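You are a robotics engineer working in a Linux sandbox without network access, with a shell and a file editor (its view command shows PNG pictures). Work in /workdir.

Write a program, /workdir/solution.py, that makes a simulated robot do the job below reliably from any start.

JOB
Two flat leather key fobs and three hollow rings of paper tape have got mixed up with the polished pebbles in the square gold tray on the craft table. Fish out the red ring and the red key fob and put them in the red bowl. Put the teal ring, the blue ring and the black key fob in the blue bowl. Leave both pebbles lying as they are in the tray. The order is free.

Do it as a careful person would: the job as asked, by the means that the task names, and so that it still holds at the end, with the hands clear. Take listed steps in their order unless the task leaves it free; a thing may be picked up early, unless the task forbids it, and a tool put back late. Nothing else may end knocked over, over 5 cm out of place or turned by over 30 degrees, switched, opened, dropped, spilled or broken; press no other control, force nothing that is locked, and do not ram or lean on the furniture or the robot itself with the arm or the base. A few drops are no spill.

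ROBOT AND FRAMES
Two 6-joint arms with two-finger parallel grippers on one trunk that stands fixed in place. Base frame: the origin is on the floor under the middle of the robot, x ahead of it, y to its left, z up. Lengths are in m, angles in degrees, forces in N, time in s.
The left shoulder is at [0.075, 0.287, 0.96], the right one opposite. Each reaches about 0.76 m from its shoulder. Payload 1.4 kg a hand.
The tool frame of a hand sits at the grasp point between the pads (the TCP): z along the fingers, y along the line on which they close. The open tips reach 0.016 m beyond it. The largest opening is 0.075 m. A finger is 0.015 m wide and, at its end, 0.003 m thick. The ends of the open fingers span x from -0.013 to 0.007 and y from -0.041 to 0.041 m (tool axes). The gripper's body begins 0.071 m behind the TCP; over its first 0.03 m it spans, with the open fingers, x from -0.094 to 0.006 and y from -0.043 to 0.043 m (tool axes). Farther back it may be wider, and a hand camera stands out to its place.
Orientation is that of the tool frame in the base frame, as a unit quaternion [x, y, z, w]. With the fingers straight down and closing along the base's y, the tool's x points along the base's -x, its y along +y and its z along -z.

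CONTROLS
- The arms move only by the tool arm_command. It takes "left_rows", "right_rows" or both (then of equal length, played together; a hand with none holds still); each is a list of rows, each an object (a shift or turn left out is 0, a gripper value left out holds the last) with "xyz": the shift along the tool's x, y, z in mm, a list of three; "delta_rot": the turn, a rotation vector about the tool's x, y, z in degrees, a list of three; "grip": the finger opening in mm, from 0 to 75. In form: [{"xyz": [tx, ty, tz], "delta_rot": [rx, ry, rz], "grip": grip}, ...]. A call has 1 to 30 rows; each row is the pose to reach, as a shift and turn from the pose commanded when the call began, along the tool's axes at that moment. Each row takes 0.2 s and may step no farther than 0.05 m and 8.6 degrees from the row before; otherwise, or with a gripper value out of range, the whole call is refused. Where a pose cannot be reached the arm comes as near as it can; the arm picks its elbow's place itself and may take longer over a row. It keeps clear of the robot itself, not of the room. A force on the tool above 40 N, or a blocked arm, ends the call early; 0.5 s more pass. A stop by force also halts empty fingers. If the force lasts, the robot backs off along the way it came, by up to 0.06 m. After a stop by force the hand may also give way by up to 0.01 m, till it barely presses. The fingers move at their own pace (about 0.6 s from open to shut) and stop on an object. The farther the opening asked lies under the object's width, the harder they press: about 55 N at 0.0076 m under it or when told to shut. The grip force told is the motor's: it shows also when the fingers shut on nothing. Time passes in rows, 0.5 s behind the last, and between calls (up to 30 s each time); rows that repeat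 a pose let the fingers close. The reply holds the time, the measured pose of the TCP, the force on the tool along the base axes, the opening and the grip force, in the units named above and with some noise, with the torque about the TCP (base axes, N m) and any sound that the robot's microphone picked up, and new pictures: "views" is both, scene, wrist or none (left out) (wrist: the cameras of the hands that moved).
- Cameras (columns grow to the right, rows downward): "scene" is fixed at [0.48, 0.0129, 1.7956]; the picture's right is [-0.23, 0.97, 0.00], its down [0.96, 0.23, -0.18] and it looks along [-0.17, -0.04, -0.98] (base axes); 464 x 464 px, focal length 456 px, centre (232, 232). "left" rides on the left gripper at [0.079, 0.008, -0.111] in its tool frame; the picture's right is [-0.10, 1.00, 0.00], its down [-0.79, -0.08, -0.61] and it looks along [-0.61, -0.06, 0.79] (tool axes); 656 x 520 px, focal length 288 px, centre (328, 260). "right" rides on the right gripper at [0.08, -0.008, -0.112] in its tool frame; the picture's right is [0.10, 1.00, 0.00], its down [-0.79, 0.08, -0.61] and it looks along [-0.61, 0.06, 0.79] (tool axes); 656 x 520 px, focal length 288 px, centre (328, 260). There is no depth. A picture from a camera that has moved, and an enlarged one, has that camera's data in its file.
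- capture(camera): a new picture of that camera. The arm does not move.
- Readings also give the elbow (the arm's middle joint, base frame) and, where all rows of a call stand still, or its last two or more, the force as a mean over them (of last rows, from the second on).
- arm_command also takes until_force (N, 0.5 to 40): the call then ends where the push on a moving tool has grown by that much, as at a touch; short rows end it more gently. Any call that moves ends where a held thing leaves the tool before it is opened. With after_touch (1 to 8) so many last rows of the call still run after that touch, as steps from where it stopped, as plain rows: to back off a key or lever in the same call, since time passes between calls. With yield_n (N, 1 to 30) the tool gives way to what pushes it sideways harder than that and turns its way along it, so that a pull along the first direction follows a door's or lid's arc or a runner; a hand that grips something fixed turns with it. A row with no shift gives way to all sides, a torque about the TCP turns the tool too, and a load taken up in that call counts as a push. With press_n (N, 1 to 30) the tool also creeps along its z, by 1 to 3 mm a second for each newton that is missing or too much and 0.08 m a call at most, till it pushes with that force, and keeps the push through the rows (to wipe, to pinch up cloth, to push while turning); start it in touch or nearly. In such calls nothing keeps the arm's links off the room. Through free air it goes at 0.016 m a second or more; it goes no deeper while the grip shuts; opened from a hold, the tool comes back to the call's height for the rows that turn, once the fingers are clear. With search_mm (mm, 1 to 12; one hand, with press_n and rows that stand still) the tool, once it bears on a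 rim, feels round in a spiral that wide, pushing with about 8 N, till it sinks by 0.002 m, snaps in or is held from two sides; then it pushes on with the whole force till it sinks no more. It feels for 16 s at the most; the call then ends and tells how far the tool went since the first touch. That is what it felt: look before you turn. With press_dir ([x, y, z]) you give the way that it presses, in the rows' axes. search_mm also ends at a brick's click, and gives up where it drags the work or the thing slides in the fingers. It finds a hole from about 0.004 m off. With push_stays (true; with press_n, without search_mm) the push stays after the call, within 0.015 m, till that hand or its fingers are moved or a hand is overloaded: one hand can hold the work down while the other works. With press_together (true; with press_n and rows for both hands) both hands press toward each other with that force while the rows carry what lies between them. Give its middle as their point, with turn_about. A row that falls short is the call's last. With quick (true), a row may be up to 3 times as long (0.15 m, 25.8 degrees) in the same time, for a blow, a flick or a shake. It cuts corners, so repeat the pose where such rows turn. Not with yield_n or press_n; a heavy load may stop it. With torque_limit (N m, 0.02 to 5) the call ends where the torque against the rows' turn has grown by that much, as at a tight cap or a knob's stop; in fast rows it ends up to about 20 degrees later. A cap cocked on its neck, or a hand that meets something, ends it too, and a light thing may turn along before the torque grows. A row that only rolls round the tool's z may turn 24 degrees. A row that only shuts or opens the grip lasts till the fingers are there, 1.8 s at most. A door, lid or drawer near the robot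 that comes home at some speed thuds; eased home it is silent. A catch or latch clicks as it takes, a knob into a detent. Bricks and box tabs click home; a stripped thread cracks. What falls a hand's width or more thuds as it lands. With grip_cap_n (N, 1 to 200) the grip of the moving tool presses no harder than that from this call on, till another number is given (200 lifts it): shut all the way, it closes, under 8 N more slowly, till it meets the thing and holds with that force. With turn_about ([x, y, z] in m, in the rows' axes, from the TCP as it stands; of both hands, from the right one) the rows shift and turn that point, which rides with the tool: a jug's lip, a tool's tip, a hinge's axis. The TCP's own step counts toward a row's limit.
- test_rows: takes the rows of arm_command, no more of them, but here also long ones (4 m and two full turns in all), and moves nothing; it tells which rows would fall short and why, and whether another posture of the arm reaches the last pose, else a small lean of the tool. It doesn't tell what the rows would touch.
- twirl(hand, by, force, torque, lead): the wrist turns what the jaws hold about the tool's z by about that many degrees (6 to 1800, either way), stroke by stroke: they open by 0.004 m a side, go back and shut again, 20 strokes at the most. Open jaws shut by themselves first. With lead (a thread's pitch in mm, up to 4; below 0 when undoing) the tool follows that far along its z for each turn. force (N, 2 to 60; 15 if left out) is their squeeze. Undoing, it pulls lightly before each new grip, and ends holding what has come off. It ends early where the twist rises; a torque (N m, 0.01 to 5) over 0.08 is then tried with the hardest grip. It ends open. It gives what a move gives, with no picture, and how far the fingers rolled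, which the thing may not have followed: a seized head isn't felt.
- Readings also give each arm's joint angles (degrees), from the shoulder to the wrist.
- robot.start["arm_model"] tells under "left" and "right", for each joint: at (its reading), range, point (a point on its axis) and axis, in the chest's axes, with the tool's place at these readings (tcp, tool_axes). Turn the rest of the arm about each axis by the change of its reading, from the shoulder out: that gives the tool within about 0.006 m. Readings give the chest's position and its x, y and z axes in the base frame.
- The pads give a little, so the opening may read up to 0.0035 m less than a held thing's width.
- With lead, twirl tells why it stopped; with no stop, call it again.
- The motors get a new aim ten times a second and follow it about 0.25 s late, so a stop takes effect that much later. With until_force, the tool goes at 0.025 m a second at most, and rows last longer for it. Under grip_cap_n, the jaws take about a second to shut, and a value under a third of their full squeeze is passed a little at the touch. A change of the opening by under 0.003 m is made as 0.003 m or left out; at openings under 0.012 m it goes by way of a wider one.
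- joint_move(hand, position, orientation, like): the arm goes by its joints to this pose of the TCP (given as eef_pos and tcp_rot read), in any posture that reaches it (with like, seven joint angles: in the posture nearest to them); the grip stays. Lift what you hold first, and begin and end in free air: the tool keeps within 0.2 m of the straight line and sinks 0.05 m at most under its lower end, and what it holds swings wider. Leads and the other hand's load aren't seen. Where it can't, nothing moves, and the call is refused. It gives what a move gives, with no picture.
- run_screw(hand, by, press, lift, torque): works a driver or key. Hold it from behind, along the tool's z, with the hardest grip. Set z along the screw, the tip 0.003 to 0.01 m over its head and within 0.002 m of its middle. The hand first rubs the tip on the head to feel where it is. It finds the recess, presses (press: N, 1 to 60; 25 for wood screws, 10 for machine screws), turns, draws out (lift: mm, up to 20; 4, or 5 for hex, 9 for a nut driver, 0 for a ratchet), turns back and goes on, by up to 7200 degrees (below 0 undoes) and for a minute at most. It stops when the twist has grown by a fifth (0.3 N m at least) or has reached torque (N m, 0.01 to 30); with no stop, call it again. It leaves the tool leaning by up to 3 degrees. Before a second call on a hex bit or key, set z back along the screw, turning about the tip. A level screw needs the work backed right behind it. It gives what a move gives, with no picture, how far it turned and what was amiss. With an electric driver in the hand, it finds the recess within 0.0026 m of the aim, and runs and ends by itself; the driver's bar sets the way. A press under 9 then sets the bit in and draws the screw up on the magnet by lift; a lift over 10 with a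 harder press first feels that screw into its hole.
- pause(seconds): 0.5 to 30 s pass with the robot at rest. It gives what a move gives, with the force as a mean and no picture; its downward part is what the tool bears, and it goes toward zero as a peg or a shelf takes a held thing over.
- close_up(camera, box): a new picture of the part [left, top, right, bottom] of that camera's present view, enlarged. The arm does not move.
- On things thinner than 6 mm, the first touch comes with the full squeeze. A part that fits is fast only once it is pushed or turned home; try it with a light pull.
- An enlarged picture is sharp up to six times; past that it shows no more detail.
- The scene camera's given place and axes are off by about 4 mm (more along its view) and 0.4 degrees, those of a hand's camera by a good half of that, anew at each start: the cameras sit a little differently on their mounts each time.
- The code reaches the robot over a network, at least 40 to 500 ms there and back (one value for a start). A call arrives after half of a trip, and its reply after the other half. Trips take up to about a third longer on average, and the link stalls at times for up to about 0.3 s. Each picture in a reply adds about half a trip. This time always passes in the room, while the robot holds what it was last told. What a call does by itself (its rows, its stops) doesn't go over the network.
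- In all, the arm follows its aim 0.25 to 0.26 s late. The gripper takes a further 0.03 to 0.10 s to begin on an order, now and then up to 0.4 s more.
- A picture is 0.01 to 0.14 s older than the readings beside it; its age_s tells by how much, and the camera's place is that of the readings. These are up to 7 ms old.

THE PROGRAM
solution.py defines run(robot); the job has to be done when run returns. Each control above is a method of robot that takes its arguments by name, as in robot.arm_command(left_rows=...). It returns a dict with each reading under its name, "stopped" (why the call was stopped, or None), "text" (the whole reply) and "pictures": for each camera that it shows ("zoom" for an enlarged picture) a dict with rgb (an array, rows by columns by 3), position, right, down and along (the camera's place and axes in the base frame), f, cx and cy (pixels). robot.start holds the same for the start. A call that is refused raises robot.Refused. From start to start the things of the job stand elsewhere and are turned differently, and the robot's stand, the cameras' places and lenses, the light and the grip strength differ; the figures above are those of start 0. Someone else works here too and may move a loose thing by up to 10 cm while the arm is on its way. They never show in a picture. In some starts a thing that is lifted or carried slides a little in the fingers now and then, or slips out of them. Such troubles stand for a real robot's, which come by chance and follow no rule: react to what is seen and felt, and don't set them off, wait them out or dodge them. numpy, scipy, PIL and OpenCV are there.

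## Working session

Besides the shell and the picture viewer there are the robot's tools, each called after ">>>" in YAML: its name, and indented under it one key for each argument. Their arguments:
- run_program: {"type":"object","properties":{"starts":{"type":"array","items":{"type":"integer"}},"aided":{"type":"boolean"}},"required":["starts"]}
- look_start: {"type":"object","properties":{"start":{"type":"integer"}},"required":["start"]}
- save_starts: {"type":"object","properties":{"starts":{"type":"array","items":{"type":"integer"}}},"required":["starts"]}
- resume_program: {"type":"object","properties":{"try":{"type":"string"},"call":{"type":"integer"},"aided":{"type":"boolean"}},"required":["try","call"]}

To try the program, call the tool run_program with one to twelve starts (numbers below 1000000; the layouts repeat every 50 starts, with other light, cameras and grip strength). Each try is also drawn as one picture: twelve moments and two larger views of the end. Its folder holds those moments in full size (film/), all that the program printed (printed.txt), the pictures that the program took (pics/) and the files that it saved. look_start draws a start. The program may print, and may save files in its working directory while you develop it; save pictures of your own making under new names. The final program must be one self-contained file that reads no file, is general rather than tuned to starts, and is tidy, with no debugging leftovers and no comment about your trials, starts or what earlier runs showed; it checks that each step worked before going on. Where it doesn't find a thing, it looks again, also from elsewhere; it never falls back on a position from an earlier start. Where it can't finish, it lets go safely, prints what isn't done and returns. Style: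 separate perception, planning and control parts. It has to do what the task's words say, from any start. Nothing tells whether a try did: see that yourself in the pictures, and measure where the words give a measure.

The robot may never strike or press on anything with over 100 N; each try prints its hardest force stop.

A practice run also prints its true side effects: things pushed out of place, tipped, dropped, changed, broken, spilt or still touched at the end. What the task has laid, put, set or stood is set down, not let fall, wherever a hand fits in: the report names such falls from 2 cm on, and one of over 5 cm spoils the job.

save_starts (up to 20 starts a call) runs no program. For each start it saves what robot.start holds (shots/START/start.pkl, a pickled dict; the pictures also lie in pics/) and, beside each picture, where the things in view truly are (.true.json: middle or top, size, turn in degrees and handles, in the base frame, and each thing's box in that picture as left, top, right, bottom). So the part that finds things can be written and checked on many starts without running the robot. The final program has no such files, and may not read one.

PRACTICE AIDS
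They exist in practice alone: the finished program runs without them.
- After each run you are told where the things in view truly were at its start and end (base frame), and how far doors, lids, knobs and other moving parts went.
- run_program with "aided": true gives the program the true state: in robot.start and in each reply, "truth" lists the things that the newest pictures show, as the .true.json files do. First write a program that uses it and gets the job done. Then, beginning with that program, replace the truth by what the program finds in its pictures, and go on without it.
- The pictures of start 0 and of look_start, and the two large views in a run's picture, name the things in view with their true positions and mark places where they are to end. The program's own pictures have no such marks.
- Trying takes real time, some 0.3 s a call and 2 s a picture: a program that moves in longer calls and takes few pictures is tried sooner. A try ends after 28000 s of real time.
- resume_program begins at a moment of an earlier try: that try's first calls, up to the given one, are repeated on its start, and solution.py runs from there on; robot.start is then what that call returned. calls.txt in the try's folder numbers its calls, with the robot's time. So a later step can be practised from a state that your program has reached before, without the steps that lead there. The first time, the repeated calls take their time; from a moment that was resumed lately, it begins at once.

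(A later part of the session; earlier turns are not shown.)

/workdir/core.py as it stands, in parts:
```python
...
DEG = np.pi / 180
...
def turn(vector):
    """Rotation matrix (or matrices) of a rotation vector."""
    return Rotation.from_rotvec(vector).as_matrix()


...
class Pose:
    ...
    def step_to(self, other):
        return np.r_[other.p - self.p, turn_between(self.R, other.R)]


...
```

```bash
cd /workdir && cat > lg.py <<'EOF'
import pickle, sys, numpy as np
from PIL import Image
def load(run): return pickle.load(open(f'/workdir/runs/{run}/log.pkl','rb'))
def sheet(items, out, cols=3, scale=1.0):
    ims=[]
    for run,k in items:
        L=load(run); r=L[k][2]
        for cam,p in r['pictures'].items():
            im=Image.fromarray(np.asarray(p['rgb']).astype(np.uint8))
            if scale!=1: im=im.resize((int(im.width*scale),int(im.height*scale)),Image.LANCZOS)
            ims.append(im)
    w=max(i.width for i in ims); h=max(i.height for i in ims)
    rows=(len(ims)+cols-1)//cols
    S=Image.new('RGB',(w*min(cols,len(ims)),h*rows))
    for i,im in enumerate(ims): S.paste(im,((i%cols)*w,(i//cols)*h))
    S.save(out); print(S.size)
if __name__=='__main__':
    run=sys.argv[1]; sheet([(run,int(k)) for k in sys.argv[3:]], sys.argv[2])
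EOF
python3 -c "
from lg import *
sheet([('004_start0',20),('004_start0',51),('004_start0',119),('004_start0',150),('004_start2',130),('004_start19',140)],'view/a.png')
L=load('004_start0')
for k in (13,14,15,16,17,18,19,78,79,80,81,82,98,99,100,101):
    print(k,L[k][0],len(L[k][1].get('left_rows',L[k][1].get('right_rows',[]))),{a:b for a,b in L[k][1].items() if 'rows' not in a}); print('   ',L[k][2]['text'][:900].replace('\n',' | '))
"
```

```text
(1968, 1040)
13 arm_command 4 {'views': 'none'}
    clock: 27.9 | left_eef_pos: [0.2268, 0.4998, 0.9911] | left_tcp_rot: [-0.425, 0.904, 0.017, 0.036] | left_force: [1.7, 1.6, 0.9] | left_moment: [-0.02, 0.02, 0.04] | left_finger_gap: 0.0749 | left_gripper_force: 0.0 | left_joint angles: [-50.2, 2.7, 0.0, 98.6, 74.0, 90.0, 0.1] | left_elbow: [0.0811, 0.3248, 1.2241] | right_eef_pos: [0.4013, -0.0608, 0.8223] | right_tcp_rot: [-0.687, 0.725, 0.023, 0.047] | right_force: [-1.1, 0.3, 3.3] | right_moment: [-0.06, 0.1, 0.01] | right_finger_gap: 0.0581 | right_gripper_force: 0.0 | right_joint angles: [38.3, 40.1, 0.0, 86.0, 48.7, 86.9, -48.4] | right_elbow: [0.2089, -0.1819, 1.162] | right joints allow a turn about the tool's z of: [170.0, -70.0] | chest position: [0.0001, -0.0001, 0.9599] | chest axes: [[1.0, 0.0, 0.0], [0.0, 1.0, 0.0], [0.0, 0.0, 1.0]]
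14 arm_command 2 {'views': 'none'}
    clock: 29.2 | left_eef_pos: [0.2268, 0.4998, 0.9911] | left_tcp_rot: [-0.425, 0.904, 0.017, 0.036] | left_force: [1.2, 0.7, 0.9] | left_moment: [0.02, 0.02, 0.03] | left_finger_gap: 0.0749 | left_gripper_force: 0.1 | left_joint angles: [-50.2, 2.7, 0.0, 98.6, 74.0, 90.0, 0.1] | left_elbow: [0.0811, 0.3248, 1.2241] | right_eef_pos: [0.4013, -0.0609, 0.8222] | right_tcp_rot: [-0.687, 0.725, 0.023, 0.047] | right_force: [-0.8, -0.4, 3.7] | right_moment: [-0.05, 0.14, 0.01] | right_finger_gap: 0.0581 | right_gripper_force: 0.0 | right_joint angles: [38.3, 40.1, 0.0, 86.0, 48.7, 86.9, -48.4] | right_elbow: [0.2089, -0.1819, 1.162] | right joints allow a turn about the tool's z of: [170.0, -70.0] | chest position: [0.0001, -0.0001, 0.9599] | chest axes: [[1.0, 0.0, 0.0], [0.0, 1.0, 0.0], [0.0, 0.0, 1.0]]
15 arm_command 1 {'views': 'none', 'grip_cap_n': 8.0}
    clock: 31.5 | left_eef_pos: [0.2268, 0.4998, 0.9911] | left_tcp_rot: [-0.425, 0.904, 0.017, 0.036] | left_force: [1.2, 2.0, 1.2] | left_mean force: [1.35, 1.41, 0.64] | left_moment: [0.02, 0.05, 0.03] | left_finger_gap: 0.0749 | left_gripper_force: 0.1 | left_joint angles: [-50.2, 2.7, 0.0, 98.6, 74.0, 90.0, 0.1] | left_elbow: [0.0811, 0.3248, 1.2241] | right_eef_pos: [0.3999, -0.0611, 0.8222] | right_tcp_rot: [-0.685, 0.727, 0.026, 0.045] | right_force: [-2.0, -0.8, 4.1] | right_mean force: [-1.26, -0.45, 3.84] | right_moment: [-0.06, 0.05, -0.01] | right_finger_gap: 0.0391 | right_gripper_force: 11.7 | right_joint angles: [38.3, 40.1, 0.0, 86.1, 48.9, 86.6, -48.2] | right_elbow: [0.2089, -0.1819, 1.162] | right joints allow a turn about the tool's z of: [170.0, -70.0] | chest position: [0.0001, -0.0001, 0.9599] | chest axes: [[1.0, 0.0, 0.0001], [0.0, 1.0, 0.0], [-0.0001, 0.0, 1.0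]]
16 arm_command 2 {'views': 'none'}
    clock: 32.8 | left_eef_pos: [0.2267, 0.4998, 0.9911] | left_tcp_rot: [-0.425, 0.904, 0.017, 0.036] | left_force: [1.6, 0.4, 1.0] | left_mean force: [1.24, 1.31, 0.46] | left_moment: [0.03, 0.04, 0.0] | left_finger_gap: 0.0749 | left_gripper_force: 0.1 | left_joint angles: [-50.2, 2.7, 0.0, 98.6, 74.0, 90.0, 0.1] | left_elbow: [0.0811, 0.3248, 1.2241] | right_eef_pos: [0.3999, -0.0611, 0.8222] | right_tcp_rot: [-0.685, 0.727, 0.026, 0.045] | right_force: [-1.9, -0.7, 3.3] | right_mean force: [-2.02, -0.82, 3.8] | right_moment: [-0.05, 0.05, -0.01] | right_finger_gap: 0.0391 | right_gripper_force: 11.1 | right_joint angles: [38.3, 40.1, 0.0, 86.1, 48.9, 86.6, -48.2] | right_elbow: [0.2089, -0.1819, 1.162] | right joints allow a turn about the tool's z of: [170.0, -70.0] | chest position: [-0.0, -0.0001, 0.9599] | chest axes: [[1.0, 0.0, 0.0001], [0.0, 1.0, 0.0], [-0.0001, 0.0, 1.0]]
17 arm_command 5 {'views': 'none'}
    clock: 34.7 | left_eef_pos: [0.2267, 0.4998, 0.9911] | left_tcp_rot: [-0.425, 0.904, 0.017, 0.036] | left_force: [0.7, 0.3, 0.7] | left_moment: [0.01, 0.03, 0.0] | left_finger_gap: 0.0749 | left_gripper_force: 0.1 | left_joint angles: [-50.2, 2.7, 0.0, 98.6, 74.0, 90.0, 0.1] | left_elbow: [0.0811, 0.3248, 1.2241] | right_eef_pos: [0.3966, -0.0643, 0.8642] | right_tcp_rot: [-0.683, 0.729, 0.027, 0.03] | right_force: [-0.2, 0.3, -1.7] | right_moment: [0.01, -0.01, -0.01] | right_finger_gap: 0.0391 | right_gripper_force: 10.6 | right_joint angles: [38.2, 37.8, 0.0, 80.1, 59.0, 86.7, -48.0] | right_elbow: [0.203, -0.1879, 1.1689] | right joints allow a turn about the tool's z of: [170.0, -70.0] | chest position: [0.0001, -0.0001, 0.9599] | chest axes: [[1.0, 0.0, 0.0], [0.0, 1.0, 0.0], [0.0, 0.0, 1.0]]
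18 arm_command 2 {'views': 'none'}
    clock: 36.0 | left_eef_pos: [0.2267, 0.4998, 0.9911] | left_tcp_rot: [-0.425, 0.904, 0.017, 0.036] | left_force: [1.2, 1.0, 0.3] | left_moment: [0.02, 0.02, 0.0] | left_finger_gap: 0.0749 | left_gripper_force: 0.0 | left_joint angles: [-50.2, 2.7, 0.0, 98.6, 74.0, 90.0, 0.1] | left_elbow: [0.0811, 0.3248, 1.2241] | right_eef_pos: [0.3999, -0.0605, 0.8774] | right_tcp_rot: [-0.684, 0.728, 0.027, 0.043] | right_force: [5.3, 4.5, -1.2] | right_moment: [-0.05, 0.03, 0.0] | right_finger_gap: 0.0391 | right_gripper_force: 11.5 | right_joint angles: [38.3, 36.7, 0.0, 78.7, 60.0, 86.5, -48.0] | right_elbow: [0.2, -0.19, 1.172] | right joints allow a turn about the tool's z of: [170.0, -70.0] | chest position: [0.0001, -0.0001, 0.9599] | chest axes: [[1.0, 0.0, 0.0], [0.0, 1.0, 0.0], [0.0, 0.0, 1.0]]
19 arm_command 13 {'views': 'none'}
    clock: 39.7 | left_eef_pos: [0.2267, 0.4997, 0.9911] | left_tcp_rot: [-0.425, 0.904, 0.017, 0.036] | left_force: [1.2, 1.4, 0.6] | left_moment: [0.01, 0.03, 0.05] | left_finger_gap: 0.0749 | left_gripper_force: 0.2 | left_joint angles: [-50.2, 2.7, 0.0, 98.7, 74.0, 90.0, 0.1] | left_elbow: [0.0811, 0.3248, 1.2241] | right_eef_pos: [0.3566, -0.2768, 0.8842] | right_tcp_rot: [-0.06, 0.996, 0.0, 0.065] | right_force: [4.6, 0.9, 0.8] | right_moment: [0.06, 0.08, 0.01] | right_finger_gap: 0.0391 | right_gripper_force: 11.7 | right_joint angles: [4.8, 11.8, 0.0, 112.9, 47.8, 90.1, -2.1] | right_elbow: [0.1339, -0.2941, 1.218] | right joints allow a turn about the tool's z of: [120.0, -120.0] | chest position: [0.0001, -0.0001, 0.9599] | chest axes: [[1.0, 0.0, 0.0], [0.0, 1.0, 0.0], [0.0, 0.0, 1.0]]
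78 arm_command 2 {'views': 'none'}
    clock: 144.7 | left_eef_pos: [0.4008, 0.0605, 0.8208] | left_tcp_rot: [0.699, 0.713, -0.038, 0.039] | left_force: [-1.2, 1.3, 4.3] | left_mean force: [-1.34, 0.7, 4.33] | left_moment: [0.0, 0.14, -0.01] | left_finger_gap: 0.0391 | left_gripper_force: 11.6 | left_joint angles: [37.8, 41.0, 0.0, 84.7, 50.3, 85.1, -50.8] | left_elbow: [0.2129, 0.1809, 1.159] | right_eef_pos: [0.2365, -0.4934, 0.9866] | right_tcp_rot: [0.449, 0.892, -0.019, 0.047] | right_force: [-0.5, 0.2, -2.1] | right_mean force: [0.3, -0.57, -0.85] | right_moment: [-0.01, -0.01, 0.02] | right_finger_gap: 0.054 | right_gripper_force: 0.0 | right_joint angles: [-48.4, 1.9, 0.0, 100.4, 71.8, 90.1, 5.0] | right_elbow: [0.079, -0.3219, 1.224] | left joints allow a turn about the tool's z of: [60.0, -170.0] | chest position: [-0.0, -0.0001, 0.9599] | chest axes: [[1.0, 0.0, 0.0001], [0.0, 1.0, 0.0], [-0.0001, 0.0, 1.0]]
79 arm_command 5 {'views': 'none'}
    clock: 146.6 | left_eef_pos: [0.3979, 0.0638, 0.8624] | left_tcp_rot: [0.698, 0.714, -0.041, 0.025] | left_force: [0.5, -0.8, -1.2] | left_moment: [0.0, -0.03, 0.05] | left_finger_gap: 0.0391 | left_gripper_force: 11.7 | left_joint angles: [37.7, 38.6, 0.0, 79.0, 60.2, 84.9, -50.9] | left_elbow: [0.2059, 0.187, 1.1659] | right_eef_pos: [0.2366, -0.4934, 0.9866] | right_tcp_rot: [0.449, 0.892, -0.019, 0.048] | right_force: [1.3, -0.7, -1.9] | right_moment: [-0.01, -0.02, 0.0] | right_finger_gap: 0.054 | right_gripper_force: 0.1 | right_joint angles: [-48.4, 1.9, 0.0, 100.4, 71.8, 90.1, 5.0] | right_elbow: [0.079, -0.3219, 1.224] | left joints allow a turn about the tool's z of: [60.0, -170.0] | chest position: [0.0001, -0.0001, 0.9599] | chest axes: [[1.0, 0.0, 0.0], [0.0, 1.0, 0.0], [0.0, 0.0, 1.0]]
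80 arm_command 2 {'views': 'none'}
    clock: 147.9 | left_eef_pos: [0.4021, 0.0597, 0.8778] | left_tcp_rot: [0.699, 0.713, -0.038, 0.042] | left_force: [3.8, -2.9, -1.4] | left_moment: [-0.02, 0.03, -0.02] | left_finger_gap: 0.0391 | left_gripper_force: 11.5 | left_joint angles: [37.8, 37.2, 0.0, 77.6, 61.0, 85.0, -50.9] | left_elbow: [0.2019, 0.1899, 1.1703] | right_eef_pos: [0.2366, -0.4935, 0.9867] | right_tcp_rot: [0.449, 0.892, -0.019, 0.048] | right_force: [0.9, 0.5, -1.4] | right_moment: [-0.03, -0.07, 0.04] | right_finger_gap: 0.054 | right_gripper_force: 0.0 | right_joint angles: [-48.4, 1.9, 0.0, 100.4, 71.8, 90.1, 5.0] | right_elbow: [0.079, -0.3219, 1.224] | left joints allow a turn about the tool's z of: [60.0, -170.0] | chest position: [0.0001, -0.0001, 0.9599] | chest axes: [[1.0, 0.0, 0.0], [0.0, 1.0, 0.0], [0.0, 0.0, 1.0]]
81 arm_command 13 {'views': 'none'}
    clock: 152.4 | left_eef_pos: [0.4928, 0.2347, 0.8871] | left_tcp_rot: [0.083, 0.994, -0.011, 0.069] | left_force: [6.4, -1.4, 1.5] | left_moment: [0.03, 0.07, 0.04] | left_finger_gap: 0.0163 | left_gripper_force: 0.1 | left_joint angles: [8.4, 42.0, 0.0, 67.4, 62.6, 89.3, -1.0] | left_elbow: [0.255, 0.2708, 1.1561] | right_eef_pos: [0.2367, -0.4934, 0.9867] | right_tcp_rot: [0.449, 0.892, -0.019, 0.048] | right_force: [0.8, -0.1, -0.2] | right_moment: [0.03, 0.01, 0.01] | right_finger_gap: 0.054 | right_gripper_force: 0.1 | right_joint angles: [-48.4, 1.9, 0.0, 100.4, 71.8, 90.0, 5.0] | right_elbow: [0.079, -0.3219, 1.224] | left joints allow a turn about the tool's z of: [120.0, -120.0] | chest position: [0.0001, -0.0001, 0.9599] | chest axes: [[1.0, 0.0, 0.0], [0.0, 1.0, 0.0], [0.0, 0.0, 1.0]] | stopped in row 13 (left hand): the held thing left the tool; the commanded pose is now the measured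 one
82 arm_command 2 {'views': 'none'}
    clock: 153.8 | left_eef_pos: [0.4921, 0.2348, 0.8863] | left_tcp_rot: [0.082, 0.994, -0.011, 0.068] | left_force: [2.3, -1.2, -0.5] | left_moment: [0.01, 0.0, 0.0] | left_finger_gap: 0.0 | left_gripper_force: 28.9 | left_joint angles: [8.4, 42.0, 0.0, 67.6, 62.5, 89.3, -1.0] | left_elbow: [0.255, 0.2708, 1.1561] | right_eef_pos: [0.2367, -0.4934, 0.9867] | right_tcp_rot: [0.449, 0.892, -0.019, 0.048] | right_force: [-0.6, -0.3, 0.5] | right_moment: [0.0, -0.02, -0.01] | right_finger_gap: 0.054 | right_gripper_force: 0.1 | right_joint angles: [-48.4, 1.9, 0.0, 100.4, 71.8, 90.0, 5.0] | right_elbow: [0.079, -0.3219, 1.224] | left joints allow a turn about the tool's z of: [120.0, -120.0] | chest position: [0.0001, -0.0001, 0.9599] | chest axes: [[1.0, 0.0, 0.0], [0.0, 1.0, 0.0], [0.0, 0.0, 1.0]]
98 arm_command 5 {'views': 'none'}
    clock: 189.0 | left_eef_pos: [0.4694, 0.057, 0.8643] | left_tcp_rot: [0.258, 0.96, -0.027, 0.104] | left_force: [-5.1, 4.2, -2.3] | left_moment: [-0.09, -0.05, 0.0] | left_finger_gap: 0.041 | left_gripper_force: 0.1 | left_joint angles: [30.7, 48.3, 0.0, 61.7, 57.8, 90.2, 0.6] | left_elbow: [0.247, 0.189, 1.1362] | right_eef_pos: [0.2367, -0.4934, 0.9867] | right_tcp_rot: [0.449, 0.892, -0.019, 0.048] | right_force: [0.3, 0.0, 0.0] | right_moment: [0.01, 0.0, 0.01] | right_finger_gap: 0.054 | right_gripper_force: 0.1 | right_joint angles: [-48.4, 1.9, 0.0, 100.4, 71.8, 90.0, 5.0] | right_elbow: [0.0788, -0.3209, 1.224] | left joints allow a turn about the tool's z of: [120.0, -120.0] | chest position: [0.0001, -0.0001, 0.9599] | chest axes: [[1.0, 0.0, 0.0], [0.0, 1.0, 0.0], [0.0, 0.0, 1.0]]
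99 arm_command 3 {'views': 'none'}
    clock: 190.4 | left_eef_pos: [0.4711, 0.0572, 0.8672] | left_tcp_rot: [0.257, 0.96, -0.028, 0.108] | left_force: [-4.6, 3.1, -1.1] | left_moment: [-0.07, -0.05, 0.07] | left_finger_gap: 0.022 | left_gripper_force: 0.1 | left_joint angles: [30.6, 48.0, 0.0, 61.5, 57.8, 90.3, 0.6] | left_elbow: [0.246, 0.1898, 1.136] | right_eef_pos: [0.2367, -0.4934, 0.9867] | right_tcp_rot: [0.449, 0.892, -0.019, 0.048] | right_force: [0.1, 0.2, 0.2] | right_moment: [-0.03, 0.0, 0.02] | right_finger_gap: 0.054 | right_gripper_force: 0.1 | right_joint angles: [-48.4, 1.9, 0.0, 100.4, 71.8, 90.0, 5.0] | right_elbow: [0.0788, -0.3209, 1.224] | left joints allow a turn about the tool's z of: [120.0, -120.0] | chest position: [0.0001, -0.0001, 0.9599] | chest axes: [[1.0, 0.0, 0.0], [0.0, 1.0, 0.0], [0.0, 0.0, 1.0]] | stopped in row 1 (left hand): the held thing left the tool; the commanded pose is now the measured one
100 arm_command 3 {'views': 'none'}
    clock: 191.9 | left_eef_pos: [0.4703, 0.0579, 0.8834] | left_tcp_rot: [0.257, 0.96, -0.027, 0.104] | left_force: [-0.2, -0.2, -0.6] | left_moment: [-0.07, 0.0, -0.04] | left_finger_gap: 0.0 | left_gripper_force: 32.0 | left_joint angles: [30.6, 48.0, 0.0, 57.9, 61.8, 90.3, 0.6] | left_elbow: [0.2462, 0.1901, 1.137] | right_eef_pos: [0.2367, -0.4934, 0.9867] | right_tcp_rot: [0.449, 0.892, -0.019, 0.048] | right_force: [0.5, -0.7, -0.1] | right_moment: [0.0, -0.01, 0.03] | right_finger_gap: 0.054 | right_gripper_force: 0.1 | right_joint angles: [-48.4, 1.9, 0.0, 100.4, 71.8, 90.0, 5.0] | right_elbow: [0.0788, -0.3209, 1.224] | left joints allow a turn about the tool's z of: [120.0, -120.0] | chest position: [0.0001, -0.0001, 0.9599] | chest axes: [[1.0, 0.0, 0.0], [0.0, 1.0, 0.0], [0.0, 0.0, 1.0]]
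101 arm_command 2 {'views': 'none'}
    clock: 193.2 | left_eef_pos: [0.472, 0.0565, 0.8928] | left_tcp_rot: [0.257, 0.96, -0.028, 0.108] | left_force: [5.9, -3.2, 0.9] | left_moment: [0.03, 0.02, -0.03] | left_finger_gap: 0.0 | left_gripper_force: 31.4 | left_joint angles: [30.6, 47.9, 0.0, 55.9, 63.3, 90.3, 0.6] | left_elbow: [0.2462, 0.1901, 1.137] | right_eef_pos: [0.2367, -0.4934, 0.9867] | right_tcp_rot: [0.449, 0.892, -0.019, 0.048] | right_force: [-1.1, -0.4, -0.4] | right_moment: [-0.03, -0.01, 0.01] | right_finger_gap: 0.054 | right_gripper_force: 0.0 | right_joint angles: [-48.4, 1.9, 0.0, 100.4, 71.8, 90.0, 5.0] | right_elbow: [0.0788, -0.3209, 1.224] | left joints allow a turn about the tool's z of: [120.0, -120.0] | chest position: [0.0001, -0.0001, 0.9599] | chest axes: [[1.0, 0.0, 0.0], [0.0, 1.0, 0.0], [0.0, 0.0, 1.0]]
```

View /workdir/view/a.png

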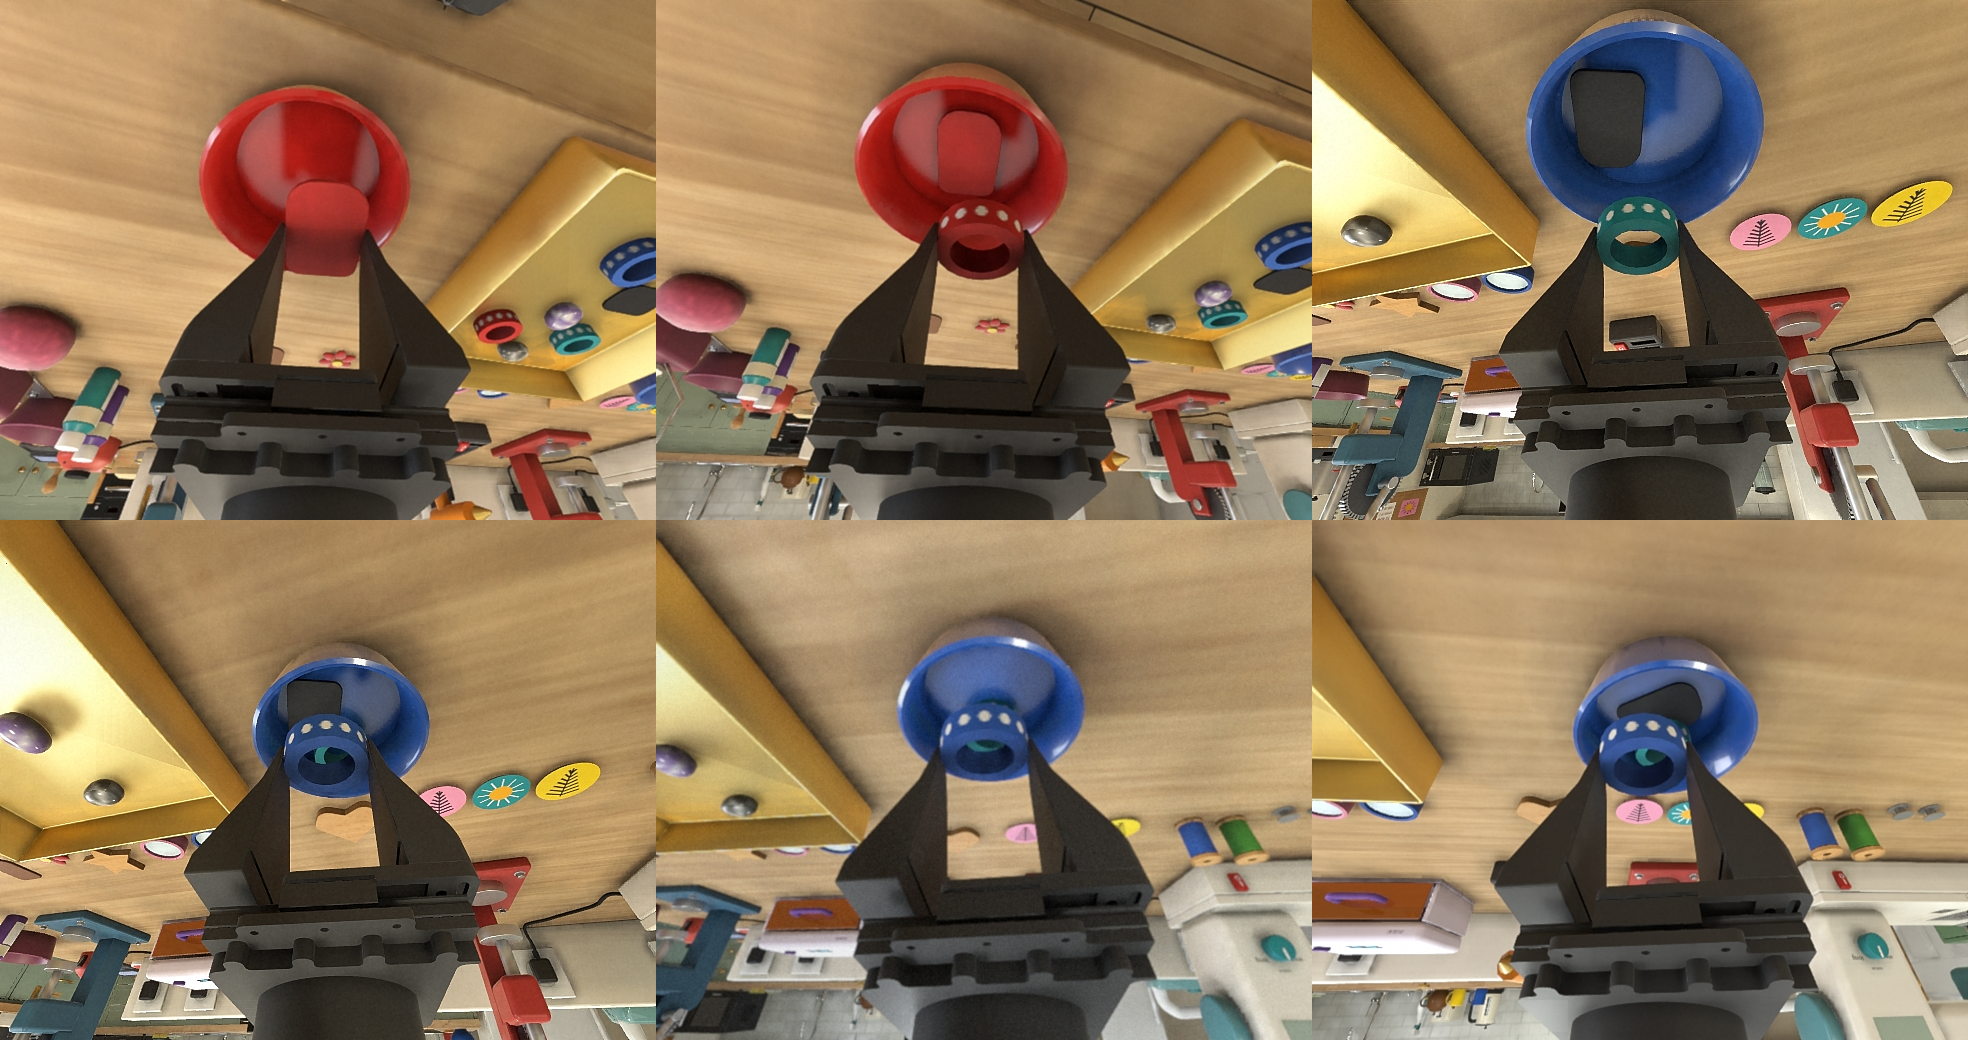

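```bash
cd /workdir && python3 -c "
from lg import *
sheet([('004_start0',156),('004_start0',157),('004_start2',136),('004_start2',137),('004_start19',146),('004_start19',147)],'view/a.png')
sheet([('004_start0',32),('004_start0',62),('004_start0',132),('004_start2',37),('004_start19',86),('004_start19',121)],'view/b.png')
"; grep "red bowl" runs/004_start0/printed.txt; ls -la --time-style=full-iso runs/004_start*/film.png runs/004_start*/log.pkl; ls -la --time-style=full-iso runs/004_start0/pics | head -5
```

```text
(1392, 928)
(1968, 1040)
  red bowl 0.77 [ 0.3541 -0.2912  0.8202]
  red bowl 0.77 [ 0.3535 -0.2882  0.8202]
  red bowl 0.70 [ 0.3535 -0.2882  0.8202]
  red bowl 0.75 [ 0.3536 -0.288   0.8202]
  red bowl 0.77 [ 0.3535 -0.2882  0.8202]
  red bowl 0.75 [ 0.3536 -0.288   0.8202]
  red bowl 0.70 [ 0.3535 -0.2882  0.8202]
  red bowl 0.72 [ 0.3536 -0.288   0.8202]
  red bowl 0.75 [ 0.3536 -0.288   0.8202]
-rw-r--r-- 1 agent agent  1236680 1970-01-01 00:00:00.000000000 +0000 runs/004_start0/film.png
-rw-r--r-- 1 agent agent 35735749 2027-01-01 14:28:03.583702610 +0000 runs/004_start0/log.pkl
-rw-r--r-- 1 agent agent  1333150 1970-01-01 00:00:00.000000000 +0000 runs/004_start19/film.png
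-rw-r--r-- 1 agent agent 33627009 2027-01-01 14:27:43.887701779 +0000 runs/004_start19/log.pkl
-rw-r--r-- 1 agent agent  1328173 1970-01-01 00:00:00.000000000 +0000 runs/004_start2/film.png
-rw-r--r-- 1 agent agent 33582956 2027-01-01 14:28:14.395703066 +0000 runs/004_start2/log.pkl
total 16160
drwxr-xr-x 2 agent agent   4096 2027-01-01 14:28:03.535880721 +0000 .
drwxr-xr-x 4 agent agent   4096 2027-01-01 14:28:36.743704009 +0000 ..
-rw-r--r-- 1 agent agent    198 1970-01-01 00:00:00.000000000 +0000 000_left.json
-rw-r--r-- 1 agent agent 547209 1970-01-01 00:00:00.000000000 +0000 000_left.png
```

View /workdir/view/a.png

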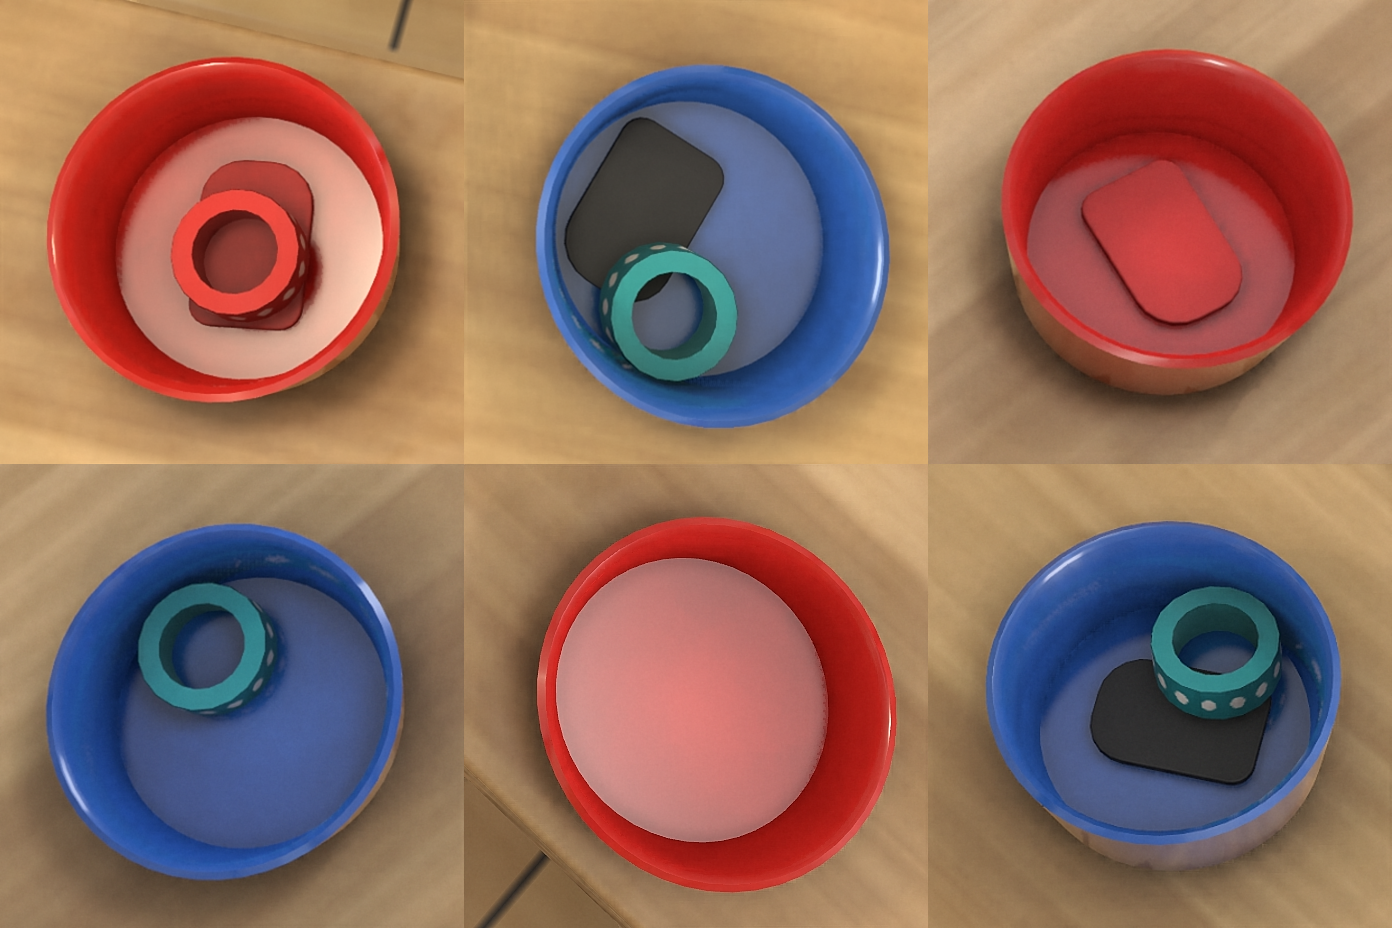

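View /workdir/view/b.png

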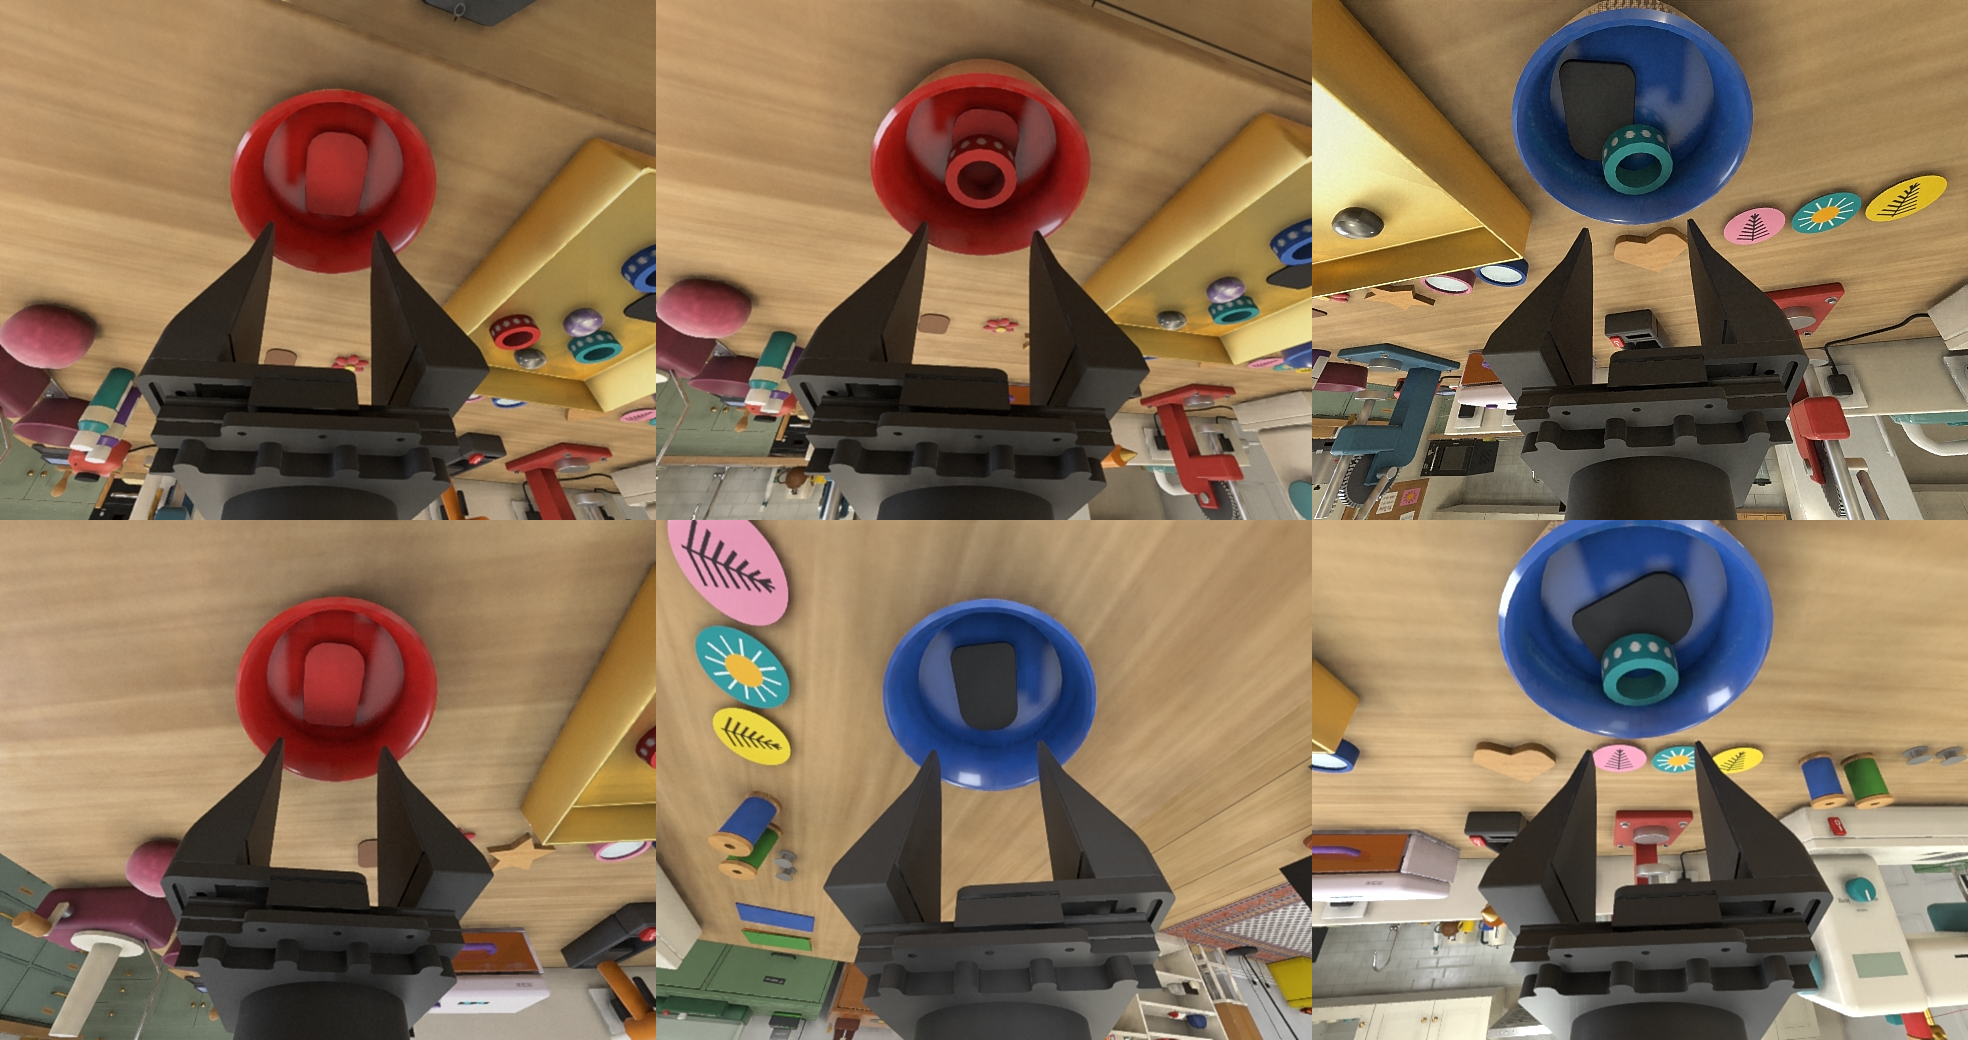

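```bash
cd /workdir && cat > cmd.py <<'EOF'
import sys; from lg import *; from core import *
np.set_printoptions(suppress=True, linewidth=200, precision=1)
def trace(run, side, a, b):
    L=load(run)
    def rd(r): return Pose(np.array(r[side+'_eef_pos']), Rotation.from_quat(r[side+'_tcp_rot']).as_matrix())
    cmd=rd(L[0][2]); prev=cmd
    for k,(n,kw,r) in enumerate(L):
        rows=kw.get(side+'_rows')
        if not rows: continue
        last=rows[-1]; old=cmd
        cmd=cmd@Pose(np.array(last['xyz'])/1e3, turn(np.radians(last['delta_rot'])))
        now=rd(r)
        if a<=k<=b: print(k,len(rows),'t%.1f'%r['clock'],'dcmd',(cmd.p-old.p)*1e3,'dread',(now.p-prev.p)*1e3,'cmd-read',(cmd.p-now.p)*1e3,now.step_to(cmd)[3:]/DEG,'z %.4f'%now.p[2],'F',r[side+'_force'],'q',[x for i,x in enumerate(r[side+'_joint angles']) if i!=2])
        prev=now
        if r['stopped']: cmd=now
if __name__=='__main__': trace(sys.argv[1],sys.argv[2],int(sys.argv[3]),int(sys.argv[4]))
EOF
mv cmd.py trace.py; python3 trace.py 004_start2 left 115 131; echo; python3 trace.py 004_start19 right 31 50
```

```text
115 25 t220.6 dcmd [ 225.5 -539.4 -102.6] dread [ 221.5 -539.9  -96.1] cmd-read [ 1.9 -0.5 -4.6] [0.4 0.  0. ] z 0.8854 F [-7.1, 6.2, -2.5] q [40.0, 56.8, 42.0, 62.5, 88.2, 1.1]
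116 1 t221.6 dcmd [0. 0. 0.] dread [0.1 0.  0.1] cmd-read [ 1.8 -0.5 -4.7] [0.4 0.1 0. ] z 0.8855 F [-5.3, 4.6, -1.8] q [40.0, 56.7, 42.0, 62.5, 88.2, 1.1]
117 2 t224.7 dcmd [-1.  -0.4 -8.3] dread [ 1.6 -0.1 -7. ] cmd-read [-0.8 -0.8 -5.9] [ 0.9  0.1 -0.1] z 0.8785 F [-7.7, 5.7, -0.7] q [40.0, 57.6, 42.0, 62.0, 88.4, 1.0]
118 2 t226.0 dcmd [-0.8 -0.8 -5.9] dread [-1.8 -0.4 -6.6] cmd-read [ 0.2 -1.2 -5.3] [ 0.4  0.  -0.1] z 0.8719 F [-9.3, 8.7, -1.0] q [40.4, 59.0, 40.5, 63.0, 89.3, 1.1]
119 3 t227.5 dcmd [  0.   0. -27.] dread [  0.8  -0.8 -26.4] cmd-read [-0.6 -0.4 -5.9] [ 0.4 -0.   0. ] z 0.8455 F [1.8, -1.7, 2.1] q [40.4, 59.1, 46.4, 57.0, 89.3, 1.1]
120 1 t228.5 dcmd [0. 0. 0.] dread [-0.1  0.  -0.2] cmd-read [-0.5 -0.4 -5.7] [ 0.4 -0.   0. ] z 0.8453 F [1.1, 0.5, 1.9] q [40.4, 59.1, 46.4, 57.0, 89.3, 1.1]
121 3 t230.3 dcmd [ -2.1  -0.2 -15.3] dread [ -1.6   0.8 -17.1] cmd-read [-1.  -1.4 -3.9] [ 0.4 -0.1  0. ] z 0.8282 F [1.1, -0.4, 1.9] q [40.6, 59.0, 50.6, 52.9, 89.5, 1.1]
122 2 t231.6 dcmd [-0.2 -0.6  2. ] dread [-1.3  0.5 -6. ] cmd-read [ 0.  -2.6  4.2] [-0.1 -0.5  0.1] z 0.8222 F [3.2, -2.7, -0.6] q [40.6, 58.8, 52.2, 51.5, 89.4, 1.1]
123 2 t232.8 dcmd [ 1.1 -1.1  8. ] dread [-0.7  0.7  0.9] cmd-read [ 1.8 -4.4 11.3] [-0.9 -1.1  0.3] z 0.8231 F [0.3, 0.1, -1.3] q [40.6, 58.8, 52.0, 52.0, 89.4, 1.1]
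124 2 t234.1 dcmd [ 1.8 -1.8  7.1] dread [ 1.9 -2.8  8.6] cmd-read [ 1.7 -3.4  9.9] [-0.9 -1.1  0. ] z 0.8317 F [2.2, -2.0, -0.8] q [40.6, 58.3, 51.2, 52.4, 89.3, 1.5]
125 3 t235.5 dcmd [ 0.  0. -7.] dread [ 1.7 -1.7 -3.1] cmd-read [-0.  -1.7  6. ] [-0.5 -0.6  0.1] z 0.8286 F [5.2, -3.7, 0.6] q [40.6, 58.2, 52.1, 50.9, 89.3, 1.5]
126 1 t238.3 dcmd [0. 0. 0.] dread [-1.6  1.6 -0.3] cmd-read [ 1.6 -3.3  6.3] [-0.6 -0.7  0. ] z 0.8283 F [-2.6, 2.0, -0.6] q [40.6, 57.8, 53.0, 50.7, 89.3, 1.5]
127 2 t239.6 dcmd [0. 0. 0.] dread [ 0.1 -0.1  0.1] cmd-read [ 1.5 -3.2  6.2] [-0.6 -0.7  0. ] z 0.8284 F [-1.6, 1.6, 0.5] q [40.6, 57.8, 52.9, 50.7, 89.3, 1.5]
128 6 t241.6 dcmd [ 0.3 -1.2 60.2] dread [ 1.6 -1.4 57.3] cmd-read [ 0.2 -3.   9. ] [-0.5 -0.9 -0.1] z 0.8857 F [0.6, -0.8, -2.2] q [40.6, 57.7, 40.1, 63.2, 89.3, 1.9]
129 14 t245.4 dcmd [ 21.4 292.7   2.5] dread [ 21.2 289.6   7.3] cmd-read [0.4 0.1 4.2] [-0.1 -0.8  0.4] z 0.8930 F [5.4, -0.7, 0.2] q [7.1, 33.9, 79.5, 53.9, 90.0, 7.6]
130 1 t246.5 dcmd [0. 0. 0.] dread [0. 0. 0.] cmd-read [0.4 0.1 4.2] [-0.1 -0.8  0.4] z 0.8930 F [5.8, -2.1, -0.2] q [7.1, 33.9, 79.5, 53.9, 90.0, 7.6]
131 11 t249.8 dcmd [-249.1  252.4   91.3] dread [-247.4  255.    94.1] cmd-read [-1.2 -2.6  1.4] [-0.4 -0.3 -0.5] z 0.9871 F [2.8, 3.0, 0.6] q [-49.1, 5.6, 96.8, 75.4, 89.4, 1.9]

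31 25 t57.8 dcmd [ 348.6  489.9 -102.8] dread [345.1 487.7 -94.3] cmd-read [ 2.6  2.  -2.9] [ 0.  -0.1 -0.5] z 0.8940 F [-6.9, -3.9, -0.5] q [31.4, 54.9, 47.3, 44.2, 95.1, 11.2]
32 1 t58.7 dcmd [0. 0. 0.] dread [0.  0.  0.1] cmd-read [ 2.6  2.  -3. ] [ 0.  -0.1 -0.5] z 0.8941 F [-6.5, -4.9, -0.7] q [31.4, 54.9, 47.3, 44.2, 95.1, 11.2]
33 2 t61.8 dcmd [  2.4   0.1 -12.5] dread [ 5.4  3.2 -7.4] cmd-read [-0.4 -1.1 -8.1] [-0.5  0.5 -0.1] z 0.8867 F [1.3, 1.3, 1.9] q [31.4, 55.9, 47.6, 42.0, 95.1, 11.2]
34 2 t62.8 dcmd [-0.4 -1.1 -8.1] dread [ -1.   -1.6 -10.3] cmd-read [ 0.2 -0.6 -5.9] [-0.5  0.2 -0.2] z 0.8764 F [-5.4, -3.2, 1.0] q [31.3, 56.8, 47.9, 41.8, 95.1, 11.2]
35 3 t64.1 dcmd [  0.   0. -27.] dread [  0.4   0.1 -27.8] cmd-read [-0.2 -0.7 -5.1] [-0.4  0.1 -0.2] z 0.8486 F [-5.6, -3.6, 1.2] q [31.3, 57.7, 52.4, 36.5, 95.1, 11.2]
36 2 t65.2 dcmd [0.2 0.4 3. ] dread [ 0.3 -0.4 -1.8] cmd-read [-0.3  0.1 -0.3] [-0.4 -0.1 -0.1] z 0.8468 F [7.5, 5.2, 1.4] q [31.3, 57.7, 53.0, 35.8, 95.1, 11.2]
37 2 t66.3 dcmd [-0.1  0.8  4.8] dread [-1.8  0.7  1.8] cmd-read [1.4 0.3 2.7] [-0.3 -0.7 -0.1] z 0.8486 F [3.6, 2.2, -1.4] q [31.4, 57.6, 52.6, 36.6, 95.1, 11.2]
38 2 t67.3 dcmd [1.7 0.1 3. ] dread [ 2.3 -0.7 -0.8] cmd-read [0.8 1.1 6.5] [-0.  -0.7  0.1] z 0.8478 F [3.1, 2.3, 0.3] q [31.3, 57.5, 53.0, 35.8, 95.5, 11.1]
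39 2 t68.4 dcmd [-0.6  0.8  3.8] dread [-1.5  0.8  0.1] cmd-read [ 1.7  1.1 10.2] [ 0.2 -0.8  0.1] z 0.8479 F [1.7, 0.7, -1.6] q [31.5, 57.5, 53.0, 36.0, 95.5, 11.2]
40 1 t69.3 dcmd [0. 0. 0.] dread [0.  0.1 0.1] cmd-read [ 1.7  1.  10.1] [ 0.2 -0.8  0.1] z 0.8480 F [1.7, 0.0, -1.6] q [31.5, 57.5, 53.0, 36.0, 95.5, 11.2]
41 3 t70.7 dcmd [ -0.7  -0.2 -14.3] dread [-0.2 -0.1 -8. ] cmd-read [1.2 0.9 3.9] [ 0.3 -0.6  0.2] z 0.8400 F [5.4, 2.3, 0.3] q [31.5, 57.5, 54.9, 33.8, 95.5, 11.2]
42 2 t71.8 dcmd [ 0.4 -0.2 -2.7] dread [ 0.1 -0.5 -4.8] cmd-read [1.5 1.2 6. ] [ 0.3 -0.6  0.1] z 0.8352 F [3.5, 2.8, 0.2] q [31.3, 57.5, 56.1, 32.5, 95.1, 10.9]
43 2 t72.9 dcmd [0.3 0.3 2.1] dread [-0.1 -0.6  1.9] cmd-read [1.9 2.  6.2] [ 0.4 -0.6  0.1] z 0.8371 F [-2.8, -2.0, -1.3] q [31.3, 57.4, 55.7, 33.2, 95.0, 11.0]
44 3 t74.2 dcmd [ 0.  0. -7.] dread [2.5 1.5 0.7] cmd-read [-0.6  0.5 -1.5] [ 0.1 -0.  -0. ] z 0.8378 F [2.8, 2.2, 0.6] q [31.3, 57.5, 55.7, 32.3, 95.0, 11.0]
45 1 t76.4 dcmd [0. 0. 0.] dread [-0.6 -0.2 -1.4] cmd-read [-0.   0.7 -0.1] [ 0.1 -0.2  0. ] z 0.8364 F [-0.3, 0.1, -0.3] q [31.3, 57.5, 56.0, 32.1, 95.1, 11.0]
46 2 t77.5 dcmd [0. 0. 0.] dread [0. 0. 0.] cmd-read [-0.   0.7 -0.1] [ 0.1 -0.2  0. ] z 0.8364 F [-0.2, -0.9, -0.3] q [31.3, 57.5, 56.0, 32.1, 95.1, 11.0]
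47 6 t79.4 dcmd [ 1.5  0.4 61.1] dread [ 0.5 -0.3 48.8] cmd-read [ 1.   1.5 12.2] [ 0.4 -0.9  0.2] z 0.8852 F [-0.6, -0.7, -2.6] q [31.3, 56.7, 46.2, 43.2, 95.0, 11.0]
48 2 t80.4 dcmd [-0.5  0.3  6.2] dread [0.3 1.2 9.3] cmd-read [0.2 0.6 9.1] [ 0.4 -0.7  0.1] z 0.8945 F [7.2, 4.6, 0.1] q [31.3, 56.4, 44.9, 44.2, 95.0, 10.8]
49 14 t84.0 dcmd [-126.7 -274.4    0. ] dread [-126.4 -273.     6.5] cmd-read [-0.1 -0.9  2.6] [ 0.4 -0.7  0.3] z 0.9010 F [6.2, 0.8, 0.2] q [2.7, 6.6, 120.5, 17.9, 84.8, -4.5]
50 1 t84.9 dcmd [0. 0. 0.] dread [-0.1  0.  -0.2] cmd-read [-0.  -0.9  2.8] [ 0.4 -0.7  0.2] z 0.9008 F [4.2, 1.0, 0.4] q [2.7, 6.6, 120.5, 17.9, 84.8, -4.6]
```

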